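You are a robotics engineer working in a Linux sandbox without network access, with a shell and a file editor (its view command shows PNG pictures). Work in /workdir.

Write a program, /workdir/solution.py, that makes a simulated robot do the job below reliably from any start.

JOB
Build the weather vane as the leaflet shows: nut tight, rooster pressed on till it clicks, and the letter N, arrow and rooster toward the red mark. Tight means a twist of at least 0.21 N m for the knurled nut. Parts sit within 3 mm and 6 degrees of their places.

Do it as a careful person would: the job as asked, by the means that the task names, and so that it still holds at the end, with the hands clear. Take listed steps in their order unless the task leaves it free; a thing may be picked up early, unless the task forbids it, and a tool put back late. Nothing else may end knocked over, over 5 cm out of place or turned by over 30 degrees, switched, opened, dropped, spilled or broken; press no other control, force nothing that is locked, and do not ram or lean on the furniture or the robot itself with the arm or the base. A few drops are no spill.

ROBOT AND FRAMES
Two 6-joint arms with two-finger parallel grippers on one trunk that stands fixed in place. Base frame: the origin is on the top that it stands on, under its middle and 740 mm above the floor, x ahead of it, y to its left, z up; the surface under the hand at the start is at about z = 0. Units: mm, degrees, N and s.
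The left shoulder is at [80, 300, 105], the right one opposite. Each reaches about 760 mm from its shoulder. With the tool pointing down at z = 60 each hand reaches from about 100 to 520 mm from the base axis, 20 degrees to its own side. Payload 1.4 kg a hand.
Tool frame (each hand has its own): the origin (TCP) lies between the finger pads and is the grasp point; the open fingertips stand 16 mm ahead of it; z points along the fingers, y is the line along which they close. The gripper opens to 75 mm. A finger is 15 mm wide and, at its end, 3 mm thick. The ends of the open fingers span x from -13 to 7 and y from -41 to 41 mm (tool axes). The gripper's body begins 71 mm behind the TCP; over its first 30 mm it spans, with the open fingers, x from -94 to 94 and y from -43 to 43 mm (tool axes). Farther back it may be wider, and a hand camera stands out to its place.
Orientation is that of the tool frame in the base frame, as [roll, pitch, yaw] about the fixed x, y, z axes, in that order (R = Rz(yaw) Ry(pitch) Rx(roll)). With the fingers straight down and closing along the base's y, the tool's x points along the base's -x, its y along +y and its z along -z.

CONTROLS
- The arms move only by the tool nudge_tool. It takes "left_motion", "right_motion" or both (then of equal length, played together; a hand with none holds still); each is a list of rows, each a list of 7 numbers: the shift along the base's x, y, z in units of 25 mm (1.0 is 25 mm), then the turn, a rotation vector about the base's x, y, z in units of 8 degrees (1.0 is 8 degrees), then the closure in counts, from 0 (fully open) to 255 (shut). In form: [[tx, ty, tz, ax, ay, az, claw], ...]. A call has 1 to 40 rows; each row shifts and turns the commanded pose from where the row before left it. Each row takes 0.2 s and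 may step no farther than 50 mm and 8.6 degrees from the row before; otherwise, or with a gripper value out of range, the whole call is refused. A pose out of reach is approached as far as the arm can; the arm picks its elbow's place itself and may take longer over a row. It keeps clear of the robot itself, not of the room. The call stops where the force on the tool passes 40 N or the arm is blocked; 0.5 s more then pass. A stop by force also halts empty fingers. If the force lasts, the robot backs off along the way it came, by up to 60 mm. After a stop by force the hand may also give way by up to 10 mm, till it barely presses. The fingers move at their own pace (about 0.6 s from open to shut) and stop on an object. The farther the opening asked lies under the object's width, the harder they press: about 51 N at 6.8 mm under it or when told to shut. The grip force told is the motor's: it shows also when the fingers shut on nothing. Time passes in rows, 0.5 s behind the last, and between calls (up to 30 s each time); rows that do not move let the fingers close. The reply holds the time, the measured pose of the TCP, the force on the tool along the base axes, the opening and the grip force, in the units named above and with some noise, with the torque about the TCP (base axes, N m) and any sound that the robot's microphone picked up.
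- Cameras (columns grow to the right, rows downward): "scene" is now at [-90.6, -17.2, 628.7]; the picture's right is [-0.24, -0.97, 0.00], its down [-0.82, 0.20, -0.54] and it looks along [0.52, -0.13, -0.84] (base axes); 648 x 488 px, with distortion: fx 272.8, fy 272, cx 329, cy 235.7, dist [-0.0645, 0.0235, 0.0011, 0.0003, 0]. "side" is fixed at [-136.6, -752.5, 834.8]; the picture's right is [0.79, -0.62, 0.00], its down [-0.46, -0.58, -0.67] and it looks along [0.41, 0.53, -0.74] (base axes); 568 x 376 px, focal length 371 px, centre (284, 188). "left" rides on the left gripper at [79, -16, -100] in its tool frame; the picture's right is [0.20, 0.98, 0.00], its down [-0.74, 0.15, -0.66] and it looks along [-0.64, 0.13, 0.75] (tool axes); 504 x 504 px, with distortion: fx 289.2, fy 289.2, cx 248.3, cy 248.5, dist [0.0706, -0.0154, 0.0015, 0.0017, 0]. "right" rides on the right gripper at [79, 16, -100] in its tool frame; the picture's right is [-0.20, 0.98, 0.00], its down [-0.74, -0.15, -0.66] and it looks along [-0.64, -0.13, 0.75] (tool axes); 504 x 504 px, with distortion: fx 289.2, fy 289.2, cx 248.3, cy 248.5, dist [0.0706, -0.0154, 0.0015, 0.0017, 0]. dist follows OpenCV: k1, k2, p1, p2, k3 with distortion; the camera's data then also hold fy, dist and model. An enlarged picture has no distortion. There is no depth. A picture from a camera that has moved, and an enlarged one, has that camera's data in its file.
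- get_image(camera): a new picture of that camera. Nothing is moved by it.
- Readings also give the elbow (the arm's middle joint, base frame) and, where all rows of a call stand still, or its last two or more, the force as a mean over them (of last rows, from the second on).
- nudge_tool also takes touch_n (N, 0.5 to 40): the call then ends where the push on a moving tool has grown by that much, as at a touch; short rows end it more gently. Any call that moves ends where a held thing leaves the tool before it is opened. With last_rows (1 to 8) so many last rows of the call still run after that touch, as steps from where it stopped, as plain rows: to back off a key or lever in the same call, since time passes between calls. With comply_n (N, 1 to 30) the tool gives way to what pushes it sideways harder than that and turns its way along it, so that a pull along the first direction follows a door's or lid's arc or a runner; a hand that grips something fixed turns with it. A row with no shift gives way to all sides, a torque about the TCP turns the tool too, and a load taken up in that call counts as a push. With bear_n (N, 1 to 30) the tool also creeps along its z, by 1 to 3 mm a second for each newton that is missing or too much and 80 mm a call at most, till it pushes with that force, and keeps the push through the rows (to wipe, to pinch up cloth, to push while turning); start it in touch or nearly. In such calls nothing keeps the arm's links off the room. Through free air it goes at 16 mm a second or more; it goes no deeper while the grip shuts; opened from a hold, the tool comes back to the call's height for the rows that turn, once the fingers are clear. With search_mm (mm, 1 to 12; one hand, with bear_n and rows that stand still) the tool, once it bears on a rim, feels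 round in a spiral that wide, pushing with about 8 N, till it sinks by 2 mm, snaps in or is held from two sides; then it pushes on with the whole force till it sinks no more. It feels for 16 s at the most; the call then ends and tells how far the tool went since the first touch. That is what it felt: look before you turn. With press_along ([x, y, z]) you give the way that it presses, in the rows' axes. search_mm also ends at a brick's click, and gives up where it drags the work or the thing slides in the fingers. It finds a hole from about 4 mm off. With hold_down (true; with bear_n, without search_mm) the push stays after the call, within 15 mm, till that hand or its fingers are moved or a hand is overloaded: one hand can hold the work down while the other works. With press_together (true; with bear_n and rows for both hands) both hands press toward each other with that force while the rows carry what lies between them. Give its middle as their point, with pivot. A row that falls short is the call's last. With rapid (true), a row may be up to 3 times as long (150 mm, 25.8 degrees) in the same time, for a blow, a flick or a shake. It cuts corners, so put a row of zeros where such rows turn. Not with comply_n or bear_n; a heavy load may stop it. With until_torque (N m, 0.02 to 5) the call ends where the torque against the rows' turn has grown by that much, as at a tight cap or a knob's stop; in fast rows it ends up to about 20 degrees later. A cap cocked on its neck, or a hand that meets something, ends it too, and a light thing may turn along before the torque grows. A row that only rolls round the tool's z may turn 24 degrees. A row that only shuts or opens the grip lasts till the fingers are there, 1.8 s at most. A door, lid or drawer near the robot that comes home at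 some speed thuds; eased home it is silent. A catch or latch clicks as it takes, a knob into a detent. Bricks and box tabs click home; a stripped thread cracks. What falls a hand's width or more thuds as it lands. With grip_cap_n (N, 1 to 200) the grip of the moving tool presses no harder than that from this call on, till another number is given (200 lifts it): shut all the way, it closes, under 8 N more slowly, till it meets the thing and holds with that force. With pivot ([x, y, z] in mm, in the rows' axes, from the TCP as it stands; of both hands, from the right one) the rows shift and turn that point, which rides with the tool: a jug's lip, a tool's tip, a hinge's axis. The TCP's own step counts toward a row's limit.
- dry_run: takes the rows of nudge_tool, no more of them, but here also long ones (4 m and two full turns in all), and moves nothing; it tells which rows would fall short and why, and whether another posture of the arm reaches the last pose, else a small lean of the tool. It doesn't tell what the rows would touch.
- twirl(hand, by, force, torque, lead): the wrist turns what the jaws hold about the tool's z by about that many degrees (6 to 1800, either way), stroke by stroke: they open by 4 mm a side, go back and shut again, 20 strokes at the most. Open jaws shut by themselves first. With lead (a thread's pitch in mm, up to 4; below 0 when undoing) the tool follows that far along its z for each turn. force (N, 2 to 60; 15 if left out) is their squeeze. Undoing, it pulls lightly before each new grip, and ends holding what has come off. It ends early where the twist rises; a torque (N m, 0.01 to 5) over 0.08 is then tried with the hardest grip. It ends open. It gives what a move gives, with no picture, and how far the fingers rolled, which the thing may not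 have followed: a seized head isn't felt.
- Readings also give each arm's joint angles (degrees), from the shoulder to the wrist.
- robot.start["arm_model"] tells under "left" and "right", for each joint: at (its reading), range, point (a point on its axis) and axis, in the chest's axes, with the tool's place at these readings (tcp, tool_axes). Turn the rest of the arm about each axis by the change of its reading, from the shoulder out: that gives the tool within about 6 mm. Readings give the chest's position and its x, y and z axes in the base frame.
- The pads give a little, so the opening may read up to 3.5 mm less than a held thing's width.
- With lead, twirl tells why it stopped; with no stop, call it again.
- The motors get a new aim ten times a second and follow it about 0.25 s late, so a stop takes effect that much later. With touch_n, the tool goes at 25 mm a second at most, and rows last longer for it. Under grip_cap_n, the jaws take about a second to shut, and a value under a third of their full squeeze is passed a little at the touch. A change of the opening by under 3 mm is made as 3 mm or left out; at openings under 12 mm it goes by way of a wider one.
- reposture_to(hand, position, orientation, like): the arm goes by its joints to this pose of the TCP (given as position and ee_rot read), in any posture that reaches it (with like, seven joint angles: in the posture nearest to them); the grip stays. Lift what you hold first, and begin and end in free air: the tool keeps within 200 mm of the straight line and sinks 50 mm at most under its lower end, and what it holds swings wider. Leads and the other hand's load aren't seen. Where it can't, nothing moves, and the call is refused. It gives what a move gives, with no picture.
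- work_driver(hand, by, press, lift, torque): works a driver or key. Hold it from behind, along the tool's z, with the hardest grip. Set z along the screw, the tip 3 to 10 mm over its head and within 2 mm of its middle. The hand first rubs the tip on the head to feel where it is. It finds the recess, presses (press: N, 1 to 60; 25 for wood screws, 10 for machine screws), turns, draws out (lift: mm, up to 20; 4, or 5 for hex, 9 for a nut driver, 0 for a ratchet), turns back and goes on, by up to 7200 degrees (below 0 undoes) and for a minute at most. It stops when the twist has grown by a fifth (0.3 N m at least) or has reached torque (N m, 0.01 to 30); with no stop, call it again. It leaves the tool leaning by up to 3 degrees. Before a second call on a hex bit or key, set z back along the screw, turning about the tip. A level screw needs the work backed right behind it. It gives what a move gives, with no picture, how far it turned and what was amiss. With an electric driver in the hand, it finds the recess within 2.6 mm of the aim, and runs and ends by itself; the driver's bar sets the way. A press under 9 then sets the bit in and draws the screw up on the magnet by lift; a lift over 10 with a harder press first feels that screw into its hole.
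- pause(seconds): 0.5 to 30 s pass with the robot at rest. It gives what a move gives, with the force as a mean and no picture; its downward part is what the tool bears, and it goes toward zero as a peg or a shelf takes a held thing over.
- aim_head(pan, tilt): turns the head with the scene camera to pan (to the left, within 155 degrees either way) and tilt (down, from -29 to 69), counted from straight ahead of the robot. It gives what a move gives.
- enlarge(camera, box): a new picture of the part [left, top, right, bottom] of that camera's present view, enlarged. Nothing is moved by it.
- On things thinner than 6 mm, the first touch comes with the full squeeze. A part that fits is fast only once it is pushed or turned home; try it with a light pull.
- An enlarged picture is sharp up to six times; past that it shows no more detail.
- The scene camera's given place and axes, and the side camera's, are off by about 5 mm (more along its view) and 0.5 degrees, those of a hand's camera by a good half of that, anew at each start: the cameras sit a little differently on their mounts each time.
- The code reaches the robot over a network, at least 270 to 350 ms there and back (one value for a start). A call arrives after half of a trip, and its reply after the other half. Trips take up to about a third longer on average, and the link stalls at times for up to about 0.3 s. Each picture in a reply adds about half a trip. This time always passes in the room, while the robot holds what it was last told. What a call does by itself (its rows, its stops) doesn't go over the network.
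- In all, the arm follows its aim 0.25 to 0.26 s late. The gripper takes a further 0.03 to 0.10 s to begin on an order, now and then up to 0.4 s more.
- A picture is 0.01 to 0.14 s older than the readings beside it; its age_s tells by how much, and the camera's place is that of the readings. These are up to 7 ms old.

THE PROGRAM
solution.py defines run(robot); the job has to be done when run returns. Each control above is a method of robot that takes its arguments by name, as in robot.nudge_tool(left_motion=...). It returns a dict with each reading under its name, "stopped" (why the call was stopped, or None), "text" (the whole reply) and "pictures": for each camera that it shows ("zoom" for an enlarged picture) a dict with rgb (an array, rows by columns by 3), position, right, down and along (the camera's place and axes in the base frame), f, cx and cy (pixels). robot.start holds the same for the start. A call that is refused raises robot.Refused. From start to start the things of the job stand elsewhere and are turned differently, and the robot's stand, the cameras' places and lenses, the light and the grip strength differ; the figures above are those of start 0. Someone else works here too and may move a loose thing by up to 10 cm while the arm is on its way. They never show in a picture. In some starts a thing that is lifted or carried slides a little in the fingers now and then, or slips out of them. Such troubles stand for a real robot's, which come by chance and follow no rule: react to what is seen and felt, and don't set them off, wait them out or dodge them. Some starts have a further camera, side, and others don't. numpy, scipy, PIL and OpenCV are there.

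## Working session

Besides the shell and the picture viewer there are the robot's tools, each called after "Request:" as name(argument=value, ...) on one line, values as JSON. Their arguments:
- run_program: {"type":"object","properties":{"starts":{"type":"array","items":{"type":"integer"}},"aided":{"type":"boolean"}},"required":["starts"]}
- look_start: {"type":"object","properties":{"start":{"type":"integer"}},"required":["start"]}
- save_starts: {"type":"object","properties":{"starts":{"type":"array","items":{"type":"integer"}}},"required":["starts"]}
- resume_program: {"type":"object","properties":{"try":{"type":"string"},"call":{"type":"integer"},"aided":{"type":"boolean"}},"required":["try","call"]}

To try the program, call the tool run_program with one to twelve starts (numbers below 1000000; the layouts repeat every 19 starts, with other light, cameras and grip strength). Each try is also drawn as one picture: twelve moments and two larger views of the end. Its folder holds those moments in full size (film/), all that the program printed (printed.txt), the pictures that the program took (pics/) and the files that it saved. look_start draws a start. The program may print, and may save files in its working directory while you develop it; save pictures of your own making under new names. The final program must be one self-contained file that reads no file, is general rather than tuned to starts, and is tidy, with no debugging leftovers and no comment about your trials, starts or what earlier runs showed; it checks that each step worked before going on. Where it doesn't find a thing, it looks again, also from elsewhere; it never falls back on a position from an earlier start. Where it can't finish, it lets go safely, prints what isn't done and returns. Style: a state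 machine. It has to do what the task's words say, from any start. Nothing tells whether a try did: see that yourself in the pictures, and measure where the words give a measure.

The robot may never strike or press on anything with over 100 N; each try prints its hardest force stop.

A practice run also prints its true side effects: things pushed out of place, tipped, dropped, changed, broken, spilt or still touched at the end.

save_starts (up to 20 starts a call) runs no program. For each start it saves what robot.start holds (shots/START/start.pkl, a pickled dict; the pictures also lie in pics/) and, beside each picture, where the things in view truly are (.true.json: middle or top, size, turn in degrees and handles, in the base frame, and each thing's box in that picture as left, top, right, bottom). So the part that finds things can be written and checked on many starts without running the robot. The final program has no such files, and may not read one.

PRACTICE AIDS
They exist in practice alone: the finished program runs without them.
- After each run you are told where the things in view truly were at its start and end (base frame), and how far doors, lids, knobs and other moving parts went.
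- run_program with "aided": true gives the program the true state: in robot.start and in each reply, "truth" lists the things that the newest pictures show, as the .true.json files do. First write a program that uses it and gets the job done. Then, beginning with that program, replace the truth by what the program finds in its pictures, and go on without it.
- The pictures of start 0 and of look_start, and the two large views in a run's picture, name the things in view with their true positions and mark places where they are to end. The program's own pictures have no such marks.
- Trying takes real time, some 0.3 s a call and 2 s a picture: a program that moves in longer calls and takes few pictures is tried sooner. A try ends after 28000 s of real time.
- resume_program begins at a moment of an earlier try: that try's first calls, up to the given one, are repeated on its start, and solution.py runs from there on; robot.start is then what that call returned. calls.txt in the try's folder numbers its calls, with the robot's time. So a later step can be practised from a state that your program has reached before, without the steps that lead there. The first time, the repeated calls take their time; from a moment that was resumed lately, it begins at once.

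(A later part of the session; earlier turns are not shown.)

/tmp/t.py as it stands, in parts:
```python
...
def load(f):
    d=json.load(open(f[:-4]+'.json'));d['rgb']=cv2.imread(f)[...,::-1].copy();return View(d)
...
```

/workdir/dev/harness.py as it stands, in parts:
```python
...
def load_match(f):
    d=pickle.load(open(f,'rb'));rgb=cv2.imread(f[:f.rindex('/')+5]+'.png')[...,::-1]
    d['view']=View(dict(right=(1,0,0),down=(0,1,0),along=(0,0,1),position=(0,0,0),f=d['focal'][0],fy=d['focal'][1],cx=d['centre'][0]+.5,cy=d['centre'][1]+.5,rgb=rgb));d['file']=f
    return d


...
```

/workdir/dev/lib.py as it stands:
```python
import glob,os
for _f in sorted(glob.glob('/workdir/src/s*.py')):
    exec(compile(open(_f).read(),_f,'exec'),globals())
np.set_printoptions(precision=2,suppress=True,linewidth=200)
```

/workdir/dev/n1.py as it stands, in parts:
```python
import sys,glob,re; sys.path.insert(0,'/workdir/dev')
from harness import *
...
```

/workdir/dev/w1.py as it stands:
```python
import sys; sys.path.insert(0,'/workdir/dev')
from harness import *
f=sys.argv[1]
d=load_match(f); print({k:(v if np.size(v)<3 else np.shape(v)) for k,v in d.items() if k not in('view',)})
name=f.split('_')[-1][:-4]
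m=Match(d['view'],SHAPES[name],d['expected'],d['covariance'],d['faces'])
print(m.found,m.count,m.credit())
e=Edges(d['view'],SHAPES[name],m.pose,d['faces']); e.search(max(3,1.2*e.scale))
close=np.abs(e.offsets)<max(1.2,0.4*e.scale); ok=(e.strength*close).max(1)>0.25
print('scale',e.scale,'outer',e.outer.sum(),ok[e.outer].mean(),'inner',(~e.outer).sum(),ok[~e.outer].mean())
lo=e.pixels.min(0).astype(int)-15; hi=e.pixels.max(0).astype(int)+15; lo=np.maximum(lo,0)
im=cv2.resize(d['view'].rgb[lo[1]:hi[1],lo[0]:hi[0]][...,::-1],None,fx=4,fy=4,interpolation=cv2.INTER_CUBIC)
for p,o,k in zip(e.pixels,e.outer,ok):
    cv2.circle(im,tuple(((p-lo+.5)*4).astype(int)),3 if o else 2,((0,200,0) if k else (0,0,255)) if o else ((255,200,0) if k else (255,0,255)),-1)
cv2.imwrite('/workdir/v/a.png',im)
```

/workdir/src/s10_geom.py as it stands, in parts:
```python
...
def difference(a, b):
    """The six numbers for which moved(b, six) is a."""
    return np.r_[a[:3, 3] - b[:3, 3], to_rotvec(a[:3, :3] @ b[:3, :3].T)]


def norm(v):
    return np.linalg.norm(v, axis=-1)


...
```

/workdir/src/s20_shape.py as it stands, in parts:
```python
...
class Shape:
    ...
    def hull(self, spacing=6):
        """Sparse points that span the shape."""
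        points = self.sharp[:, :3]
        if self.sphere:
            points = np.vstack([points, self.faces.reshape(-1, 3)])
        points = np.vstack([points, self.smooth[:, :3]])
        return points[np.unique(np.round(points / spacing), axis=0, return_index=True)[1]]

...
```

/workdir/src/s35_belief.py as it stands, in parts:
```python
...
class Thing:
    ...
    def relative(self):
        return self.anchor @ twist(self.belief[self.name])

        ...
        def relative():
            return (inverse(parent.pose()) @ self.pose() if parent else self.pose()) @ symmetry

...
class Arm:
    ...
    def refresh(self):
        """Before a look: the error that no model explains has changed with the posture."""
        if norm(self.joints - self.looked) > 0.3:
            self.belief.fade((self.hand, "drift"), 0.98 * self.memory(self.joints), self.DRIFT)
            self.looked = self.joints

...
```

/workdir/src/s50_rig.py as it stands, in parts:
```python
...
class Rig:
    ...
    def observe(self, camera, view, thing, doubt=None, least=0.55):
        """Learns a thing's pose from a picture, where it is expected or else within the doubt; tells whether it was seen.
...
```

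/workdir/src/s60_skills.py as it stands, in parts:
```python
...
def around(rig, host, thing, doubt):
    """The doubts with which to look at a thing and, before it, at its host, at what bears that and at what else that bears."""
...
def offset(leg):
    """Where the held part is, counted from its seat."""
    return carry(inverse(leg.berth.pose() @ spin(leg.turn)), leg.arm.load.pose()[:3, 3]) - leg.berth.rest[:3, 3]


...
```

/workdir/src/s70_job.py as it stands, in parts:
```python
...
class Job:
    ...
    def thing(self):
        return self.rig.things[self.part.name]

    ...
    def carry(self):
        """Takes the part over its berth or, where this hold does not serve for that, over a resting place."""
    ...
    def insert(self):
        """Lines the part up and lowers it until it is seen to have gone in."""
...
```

View /workdir/v/a.png

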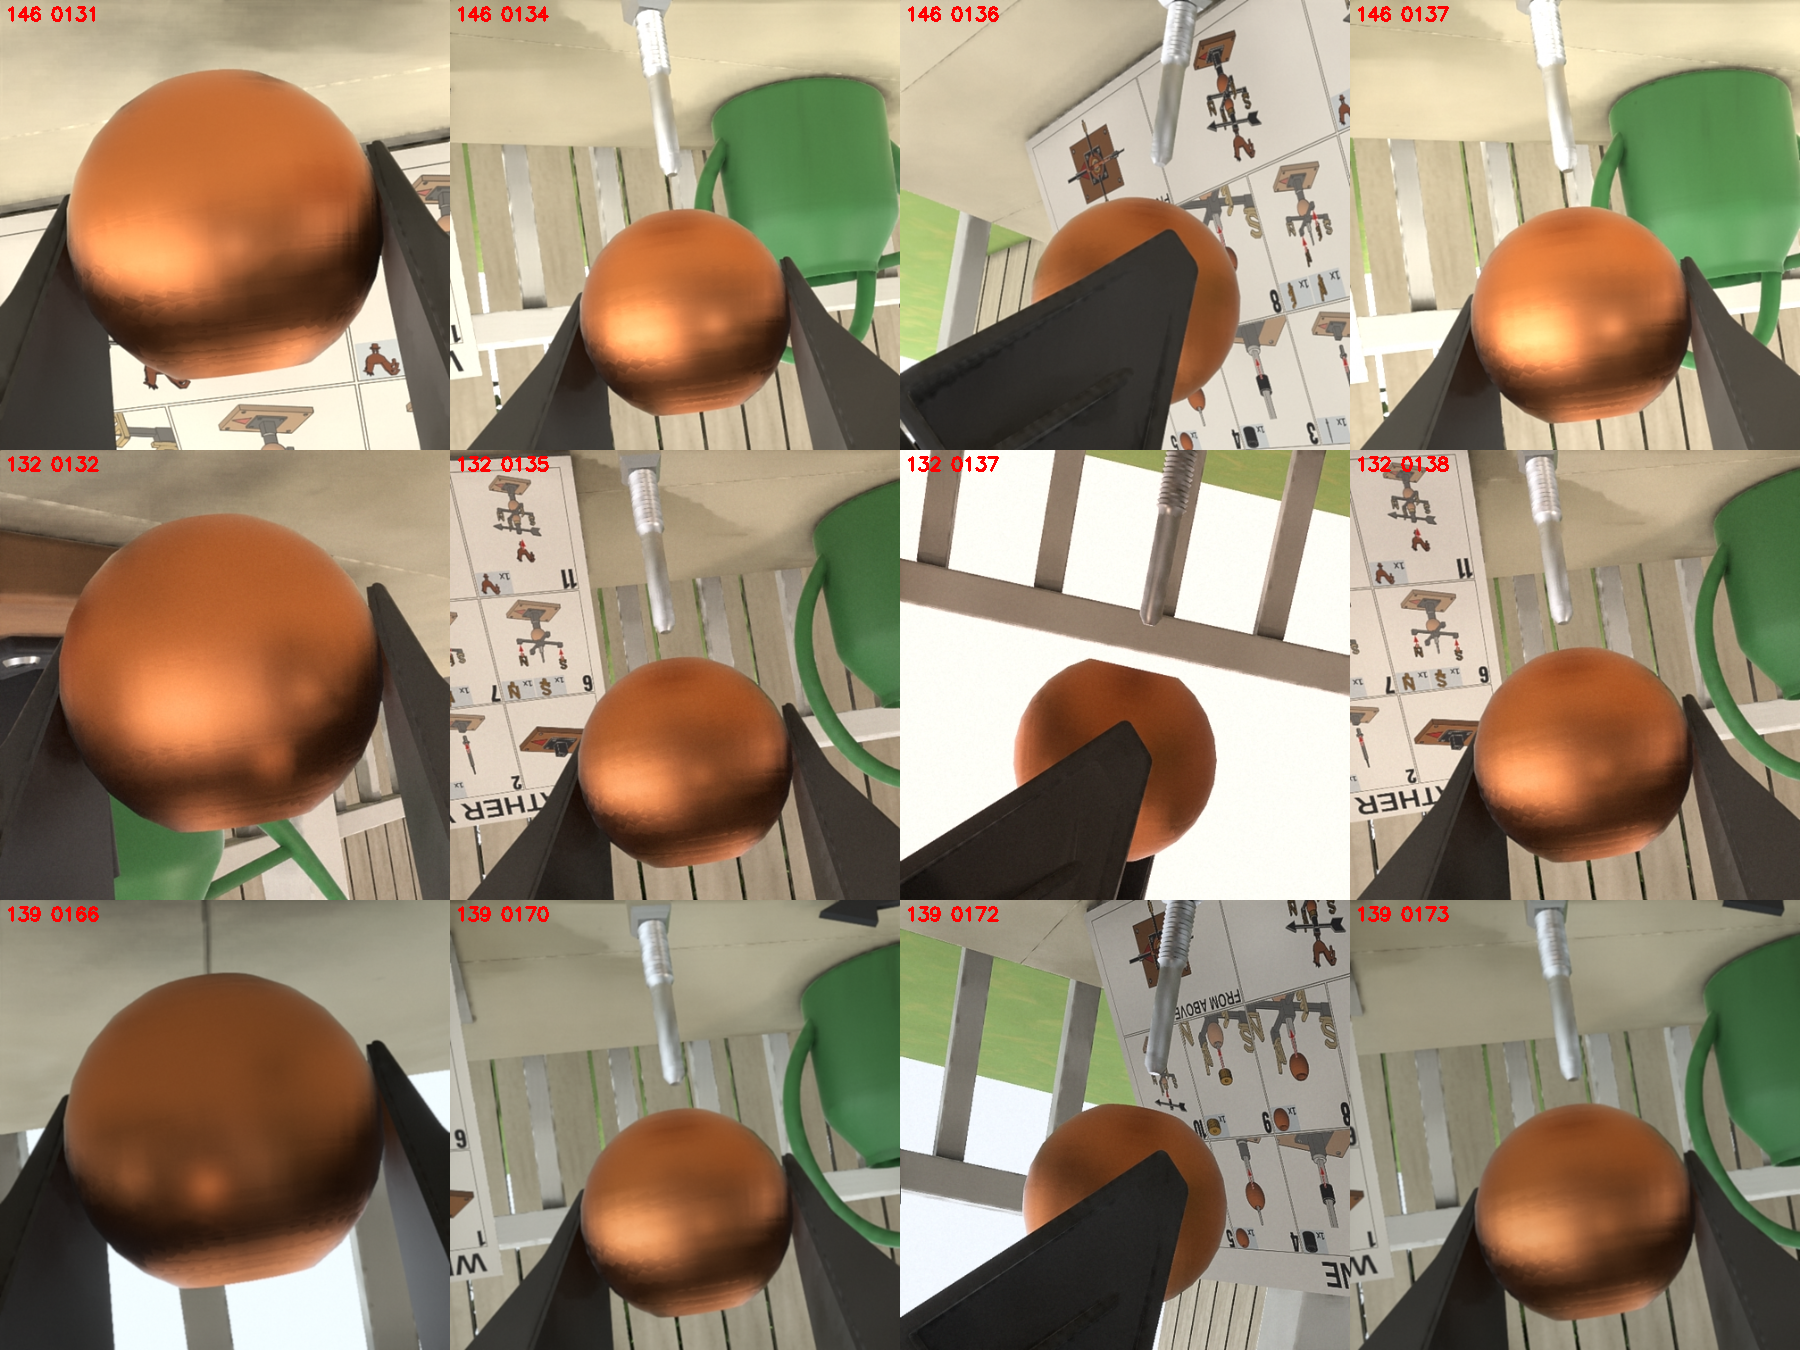

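```bash
cd /workdir && cat > dev/r1.py <<'EOF'
"""Replays the first side + own look of every insert from the checkpoints; prints the grip's apparent slide."""
import sys,glob,os; sys.path.insert(0,'/workdir/dev')
import harness; from harness import *
harness.LOG=lambda *a:None
os.makedirs('/tmp/r1/m',exist_ok=True); os.makedirs('/tmp/r1/ov',exist_ok=True); os.chdir('/tmp/r1')
class Fake: n=0
want=sys.argv[1]; out=[]
for f in sorted(glob.glob('/workdir/runs/04[78]*/ck_*_insert_%s.pkl'%want)):
    job,name,n=pickle.load(open(f,'rb')); rig=job.rig; rig.robot=Fake(); leg=job.leg; thing=leg.arm.load; R=f[:f.rindex('/')]
    before=thing.relative(); fs=[]
    doubt=lib.slid(thing) if hasattr(lib,'slid') else SLID
    for k,camera in enumerate(job.cameras):
        g=glob.glob('%s/m/%04d_*.pkl'%(R,n+1+k))
        if not g: continue
        view=load_match(g[0])['view']
        for arm in rig.arms.values():
            if arm is camera.arm or arm.load: arm.refresh()
        for t,d in around(rig,leg.berth.host,thing,doubt).items(): ok=rig.observe(camera,view,t,d)
        fs.append(ok)
    d=difference(thing.relative(),before); c=carry(thing.relative(),thing.shape.hull().mean(0))-carry(before,thing.shape.hull().mean(0))
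    out.append(np.r_[norm(c),norm(d[3:])])
    print(R[-12:],n,fs,'middle moved',c.round(1),'turned',d[3:].round(1),'offset',lib.offset(leg).round(1))
print(np.mean(out,0).round(2))
EOF
python3 dev/r1.py largeball 2>&1 | tail -30
```

```text
047_start124 147 [True, True] middle moved [-0.1  0.   0.2] turned [ 0.1  0.2 -0.6] offset [ -6.5   0.1 159.7]
047_start125 240 [True] middle moved [-0.   0.   0.1] turned [-0.1  0.   0.1] offset [ -4.9  -1.4 155.6]
047_start126 168 [True, True] middle moved [-0.1 -0.   0.4] turned [  1.2 -13.9   0.3] offset [ -0.8  -1.3 160.7]
047_start126 213 [True, True] middle moved [-0.1  0.   0.2] turned [ 0.3  0.2 -0.1] offset [ -3.7  -2.  159.3]
047_start127 143 [True, True] middle moved [ 0.2  0.  -0.3] turned [  1.8 -11.7  -2.1] offset [  1.2  -0.8 160.2]
047_start128 142 [True, True] middle moved [-0.2  0.   0.3] turned [-0.1 -0.   0.2] offset [ -0.5  -0.7 157.3]
047_start129 166 [True, True] middle moved [-0.3  0.1  0.4] turned [-0.1  0.1  0.2] offset [ -1.9   0.7 158.6]
047_start130 153 [True, True] middle moved [-0.1  0.   0.1] turned [-0.3  0.   0.3] offset [ -0.3  -3.1 154.9]
047_start131 150 [True, True] middle moved [-0.3 -0.1  0.5] turned [ 0.2 -0.1 -0.3] offset [ -5.6  -2.3 156.2]
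047_start132 136 [True, True] middle moved [ 0.8  0.2 -1.2] turned [  3.6 -13.5   0.9] offset [ -1.9  -0.  158.6]
047_start133 126 [True, True] middle moved [ 0.7 -0.2 -0.8] turned [ -0.8 -14.4   2.8] offset [  0.3   2.7 160.2]
047_start136 134 [True, True] middle moved [-0.1 -0.   0.1] turned [-0.  -0.  -0.1] offset [  2.4  -1.8 161.2]
047_start154 183 [True, True] middle moved [-0.2  0.1  0.3] turned [-0.2 -0.2  0.2] offset [ -4.2  -0.2 158.1]
048_start129 130 [True, True] middle moved [-0.2  0.   0.2] turned [-0.1  0.   0. ] offset [ -0.1  -3.2 159.8]
048_start134 151 [True, True] middle moved [-0.2 -0.   0.3] turned [ 0.1  0.1 -0.1] offset [ -1.9  -2.8 156.9]
048_start137 200 [True, True] middle moved [-0.6 -0.1  1.1] turned [ 1.2 -0.8 -0.1] offset [ -5.9  -2.2 158.8]
048_start138 134 [True, True] middle moved [-0.3 -0.1  0.4] turned [ 0.3 -0.1 -0.2] offset [ -2.1  -0.6 157.9]
048_start139 171 [True, True] middle moved [ 0.2  0.  -0.3] turned [ -0.5 -14.3  -4.4] offset [ -1.7  -2.6 159.5]
048_start140 216 [True, True] middle moved [-0.5  0.1  1. ] turned [0.1 0.2 0.3] offset [  0.3  -2.4 155.5]
048_start141 135 [True, True] middle moved [-0.   0.   0.1] turned [ 0. -0. -0.] offset [ -2.7  -2.8 158.3]
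048_start142 147 [True, True] middle moved [-0.3  0.   0.1] turned [ 0.3 -0.3 -0.5] offset [ -6.6  -1.9 159.4]
048_start143 130 [True, True] middle moved [-0.2 -0.   0.2] turned [ 0.4 -0.1 -0.2] offset [ -2.1   0.5 155.4]
048_start143 173 [True, False] middle moved [-0.9 -0.5  5.9] turned [-0.4  6.3  0.5] offset [ -2.7  -1.1 156.1]
048_start143 218 [True, True] middle moved [-0.1 -0.   0.3] turned [ 0.   0.  -0.1] offset [  1.1   1.7 159.7]
048_start144 215 [True] middle moved [ 0.1  0.  -0.2] turned [-0.3  0.   0.3] offset [ -5.4   2.4 157.9]
048_start145 135 [True, True] middle moved [ 0.2 -0.  -0.3] turned [ 2.3 -0.9  2.2] offset [ -1.8  -1.2 157.7]
048_start146 135 [True, True] middle moved [-1.  -0.2  1.6] turned [ 0.6 -0.1  0.5] offset [ -2.1  -1.6 159.4]
[0.71 3.21]
```

```bash
cd /workdir && python3 dev/w1.py runs/048_start141/m/0655_rooster.pkl | tail -2; cp v/a.png v/b.png; python3 dev/w1.py runs/048_start144/m/0719_rooster.pkl | tail -2;  cp v/a.png v/c.png; python3 - <<'EOF'
import cv2,numpy as np
ims=[cv2.imread('/workdir/'+f) for f in ('runs/048_start141/m/0655.png','v/b.png','runs/048_start144/m/0719.png','v/c.png')]
ims=[cv2.resize(i,(int(i.shape[1]*(1300 if k%2 else 500)/i.shape[0]),1300 if k%2 else 500)) for k,i in enumerate(ims)]
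cv2.imwrite('/workdir/v/d.png',np.hstack([np.pad(i,((0,1300-i.shape[0]),(0,0),(0,0))) for i in ims]))
EOF
```

```text
0.46047605054363794 474 0.46047605054363794
scale 3.507135479237495 outer 283 0.4452296819787986 inner 191 0.5078534031413613
0.5127814972611077 456 0.5127814972611077
scale 3.542836240819212 outer 271 0.5166051660516605 inner 184 0.5271739130434783
```

```bash
cd /workdir && ls && wc -l src/*.py && cat src/s70_job.py
```

```text
dev
kl.sh
last.sh
log.txt
mont.py
pics
runs
sh.sh
shots
solution.py
src
src_bak6
src_bak7
src_bak8
start0
v
    18 src/s00_head.py
   168 src/s10_geom.py
   239 src/s20_shape.py
   128 src/s25_parts.py
   230 src/s30_vision.py
   131 src/s32_detect.py
   226 src/s35_belief.py
   151 src/s40_plan.py
   207 src/s50_rig.py
   440 src/s55_grips.py
   161 src/s58_search.py
   171 src/s59_hunt.py
   239 src/s60_skills.py
   220 src/s65_turn.py
   257 src/s70_job.py
  2986 total
# ---------------------------------------------------------------- the job

DITHER = np.array([(0, 0), (0, 0), (1.5, 0), (-1.5, 0), (0, 1.5), (0, -1.5)])
MOST_TRIES = 14  # for one step of the leaflet; then the part is put away


class Job:
    """The state machine: each state does one step, checks it, and returns the next state."""

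    def __init__(self, robot):
        self.rig, self.todo = Rig(robot), list(PARTS.values())
        self.home = self.survey  # where to go on after a setback
        self.tries, self.shunned, self.hitches = 0, [], 0
        self.leg = self.origin = self.cameras = self.spot = None
        for name, slot in SLOTS.items():
            self.rig.things[name].put(self.rig.things["holder"], slot, IN_SLOT, PARTS[name].entry)

    def run(self, state):
        while state:
            try:
                state = state()
            except (Trouble, self.rig.robot.Refused) as trouble:
                print(f"{state.__name__}: {trouble}")
                self.tries += 1
                state = None if state in (self.give_up, self.finish) else self.recover

    @property
    def part(self):
        return self.todo[0]

    @property
    def thing(self):
        return self.rig.things[self.part.name]

    def goal(self):
        """The part's place; the arrow may go on at any heading."""
        part = self.part
        turns = {turn: abs(wrap(turn)) / 180 for turn in ANY_TURN} if part.name == "arrow" else dict.fromkeys(part.same, 0)
        return Berth(self.rig.things[part.host], part.seat, part.entry, turns, True)

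    def way(self):
        return Way(self.rig, self.part, self.shunned)

    def seated(self):
        if self.thing.parent is not self.rig.things[self.part.host]:
            return False
        if self.part.name == "rooster":
            return self.rig.clicked
        off = inverse(self.part.seat) @ self.thing.relative()
        return norm(off[:2, 3]) < 3 and lean(off) < 6 and off[2, 3] < (6 if self.part.name == "nut" else 3)

    def wake(self):
        for arm in self.rig.arms.values():
            yaw = bearing_of(arm.read[:3, 3] - SHOULDER[arm.hand])
            raised = tool_pose((*arm.read[:2, 3] - 20 * rz(yaw)[:2, 0], 270), yaw, 35)
            self.rig.glide(arm, shift(z=20) @ arm.pose(), raised)
        return self.survey

    def survey(self):
        search(self.rig, [self.rig.things[name] for name in PATTERNS])
        calibrate(self.rig)
        self.home = self.choose
        return self.choose

    def choose(self):
        """Decides what the part at hand needs next."""
        if self.tries > MOST_TRIES:
            return self.give_up
        if not self.thing.known():
            return self.find
        if self.seated():
            return {"nut": self.tighten, "rooster": self.point}.get(self.part.name, self.next_step)
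        self.tries += 1
        if self.part.name == "rooster" and not isinstance(self.thing.parent, Arm):
            return self.offer_arrow
        return self.pick

    def find(self):
        """Looks for a lost part in the berths near where it was lost, and then all over the table."""
        rig, thing, holder = self.rig, self.thing, self.rig.things["holder"]
        leg = self.leg or Leg()
        cameras = [rig.cameras[leg.arm.hand]] if leg.arm else []
        berths = [(berth, turn) for berth, turn in ((leg.berth, leg.turn), (self.origin, 0))
                  if berth and berth.host and norm((berth.pose()[:3, 3] - self.spot)[:2]) < 30]
        if thing.parent is holder:
            holder.lost, holder.hint = True, 1
            search(rig, [holder], cameras)
        for berth, turn in berths:
            berth.receive(thing, turn)
            if confirm(rig, thing, []):
                return self.choose
        hunt(rig, self.part, self.spot, cameras)
        return self.choose

    def offer_arrow(self):
        """Turns the arrow to where the rooster can best be brought to it."""
        arrow, least, best = self.rig.things["arrow"], np.inf, 0
        anchor, way = arrow.anchor, self.way()
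        for turn in sorted(range(-180, 180, 15), key=abs):
            arrow.anchor, effort = anchor @ spin(turn), (turn != 0) * 0.5 + abs(turn) / 200
            if (cost := way.first_leg(self.goal(), least - effort).cost + effort) < least:
                least, best = cost, turn
        arrow.anchor = anchor
        swing(self.rig, heading_on_base(self.rig, arrow) + best, 3.5)
        return self.pick

    def pick(self):
        rig, thing = self.rig, self.thing
        self.spot, in_hand = thing.pose()[:3, 3], isinstance(thing.parent, Arm)
        self.origin = None if in_hand else Berth(thing.parent, thing.relative(), thing.entry, {0: 0})
        if not (leg := self.way().next_leg(self.goal())):
            if thing.parent is None:
                return self.shove
            thing.lost = not in_hand
            raise Trouble(f"no hand can bring the {thing.name} to its place")
        self.leg = leg
        if not in_hand:
            park(rig, rig.other(leg.arm))
        reach_for(rig, thing, self.leg)
        take(rig, thing, self.leg)
        self.hitches = 0
        return self.carry

    def shove(self):
        """Pushes a part that no hand can take toward open ground, and looks for it there."""
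        rig = self.rig
        if not (plan := plan_shove(rig, self.thing)):
            self.thing.forget()
            raise Trouble(f"no hand can get at the {self.part.name}")
        self.leg, push = plan
        arm = self.leg.arm
        park(rig, rig.other(arm))
        reach_for(rig, self.thing, self.leg)
        self.spot = self.thing.points().mean(0) + push
        self.thing.forget()
        rig.glide(arm, shift(*push) @ arm.pose(), mm=5, touch_n=20)
        rig.glide(arm, arm.pose() @ STANDOFF, mm=10)
        return self.choose

    def carry(self):
        """Takes the part over its berth or, where this hold does not serve for that, over a resting place."""
        rig, arm = self.rig, self.leg.arm
        wanted = [self.leg.berth] if self.hitches < 2 and self.tries <= MOST_TRIES else []
        berths = itertools.chain(wanted, resting_places(rig, self.part), lying_places(rig, self.part))
        if self.hitches > 4 or not look_at_load(rig, arm) or not self.hitches and at_fingertips(self.leg):
            return self.put_down
        if not (leg := plan_placing(rig, self.leg, berths)):
            return self.put_down
        self.leg = leg
        park(rig, rig.other(arm))
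        rig.travel(arm, goal_of(self.leg, self.leg.berth.entry + HOVER))
        if self.leg.berth.aloft:
            return self.choose
        self.cameras = watch(rig, self.leg) if self.leg.berth.host else [rig.cameras[arm.hand]]
        return self.insert if self.leg.berth.host else self.set_down

    def put_down(self):
        """A part that hangs askew, or that this hold takes nowhere, is put down where it is, to be taken anew."""
        self.shunned.append(self.leg)
        self.spot = self.thing.pose()[:3, 3]
        put_down(self.rig, self.leg.arm)
        return self.choose

    def set_down(self):
        look_at_load(self.rig, self.leg.arm)
        self.rig.settle(self.leg.arm, goal_of(self.leg, 6))
        lower(self.rig, self.leg)
        return self.release

    def insert(self):
        """Lines the part up and lowers it until it is seen to have gone in."""
        rig, leg, berth = self.rig, self.leg, self.leg.berth
        rig.clicked = False
        for aside in near_side(leg) + DITHER:
            line_up(rig, leg, self.cameras, berth.entry + 4, aside)
            lower(rig, leg, aside)
            inspect(rig, leg, self.cameras)
            if rig.clicked or norm(offset(leg)[:2]) < 5 and offset(leg)[2] < berth.deep_enough(leg.hold):
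                return self.click if berth.final and self.part.name == "rooster" else self.release
            rig.relax(leg.arm)
            lift_clear(rig, leg.arm, berth, 7)
        raise Trouble(f"the {self.part.name} does not go in")

    def click(self):
        press(self.rig, self.leg.arm)
        if not self.rig.clicked:
            raise Trouble("the rooster did not click")
        return self.release

    def release(self):
        self.spot, self.home = self.thing.pose()[:3, 3], self.check
        let_go(self.rig, self.leg)
        return self.check

    def check(self):
        self.home = self.choose
        if not confirm(self.rig, self.thing, self.cameras):
            self.thing.forget()
            raise Trouble(f"the {self.thing.name} is not where it was put")
        return self.choose

    def tighten(self):
        tighten(self.rig)
        return self.next_step

    def point(self):
        """Turns the arrow to the red mark, and makes sure that it stays there when the hands have left."""
        arrow = self.thing.parent
        self.thing.put(arrow, self.part.seat, np.full(6, 0.4), self.part.entry)
        swing(self.rig, 0, 1.8)
        self.finish()
        if not confirm(self.rig, arrow, []) or abs(heading_on_base(self.rig, arrow)) > 3.2:
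            raise Trouble("the arrow does not point to the red mark")
        return self.next_step

    def next_step(self):
        self.todo.pop(0)
        self.tries, self.shunned, self.leg = 0, [], None
        return self.choose if self.todo else self.finish

    def finish(self):
        for arm in self.rig.arms.values():
            park(self.rig, arm)

    def recover(self):
        """Gets the arms out of any push, and goes on with what they still hold."""
        if self.tries > MOST_TRIES + 4:
            return self.give_up
        for arm in self.rig.arms.values():
            if arm.load and not arm.holding():
                self.spot = arm.load.pose()[:3, 3]
                arm.load.forget()
                arm.load = None
            self.rig.relax(arm)
        if not self.leg:
            return self.home
        self.shunned.append(self.leg)
        self.hitches += 1
        if not self.leg.arm.load:
            return self.home
        if self.rig.clicked and self.part.name == "rooster":
            return self.release
        for berth in filter(None, (self.origin, self.leg.berth)):
            lift_clear(self.rig, self.leg.arm, berth)
        return self.carry

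    def give_up(self):
        print("Not done:", ", ".join(part.name for part in self.todo))
        for arm in self.rig.arms.values():
            if arm.load:
                put_down(self.rig, arm)
        return self.finish


def run(robot):
    job = Job(robot)
    job.run(job.wake)
```

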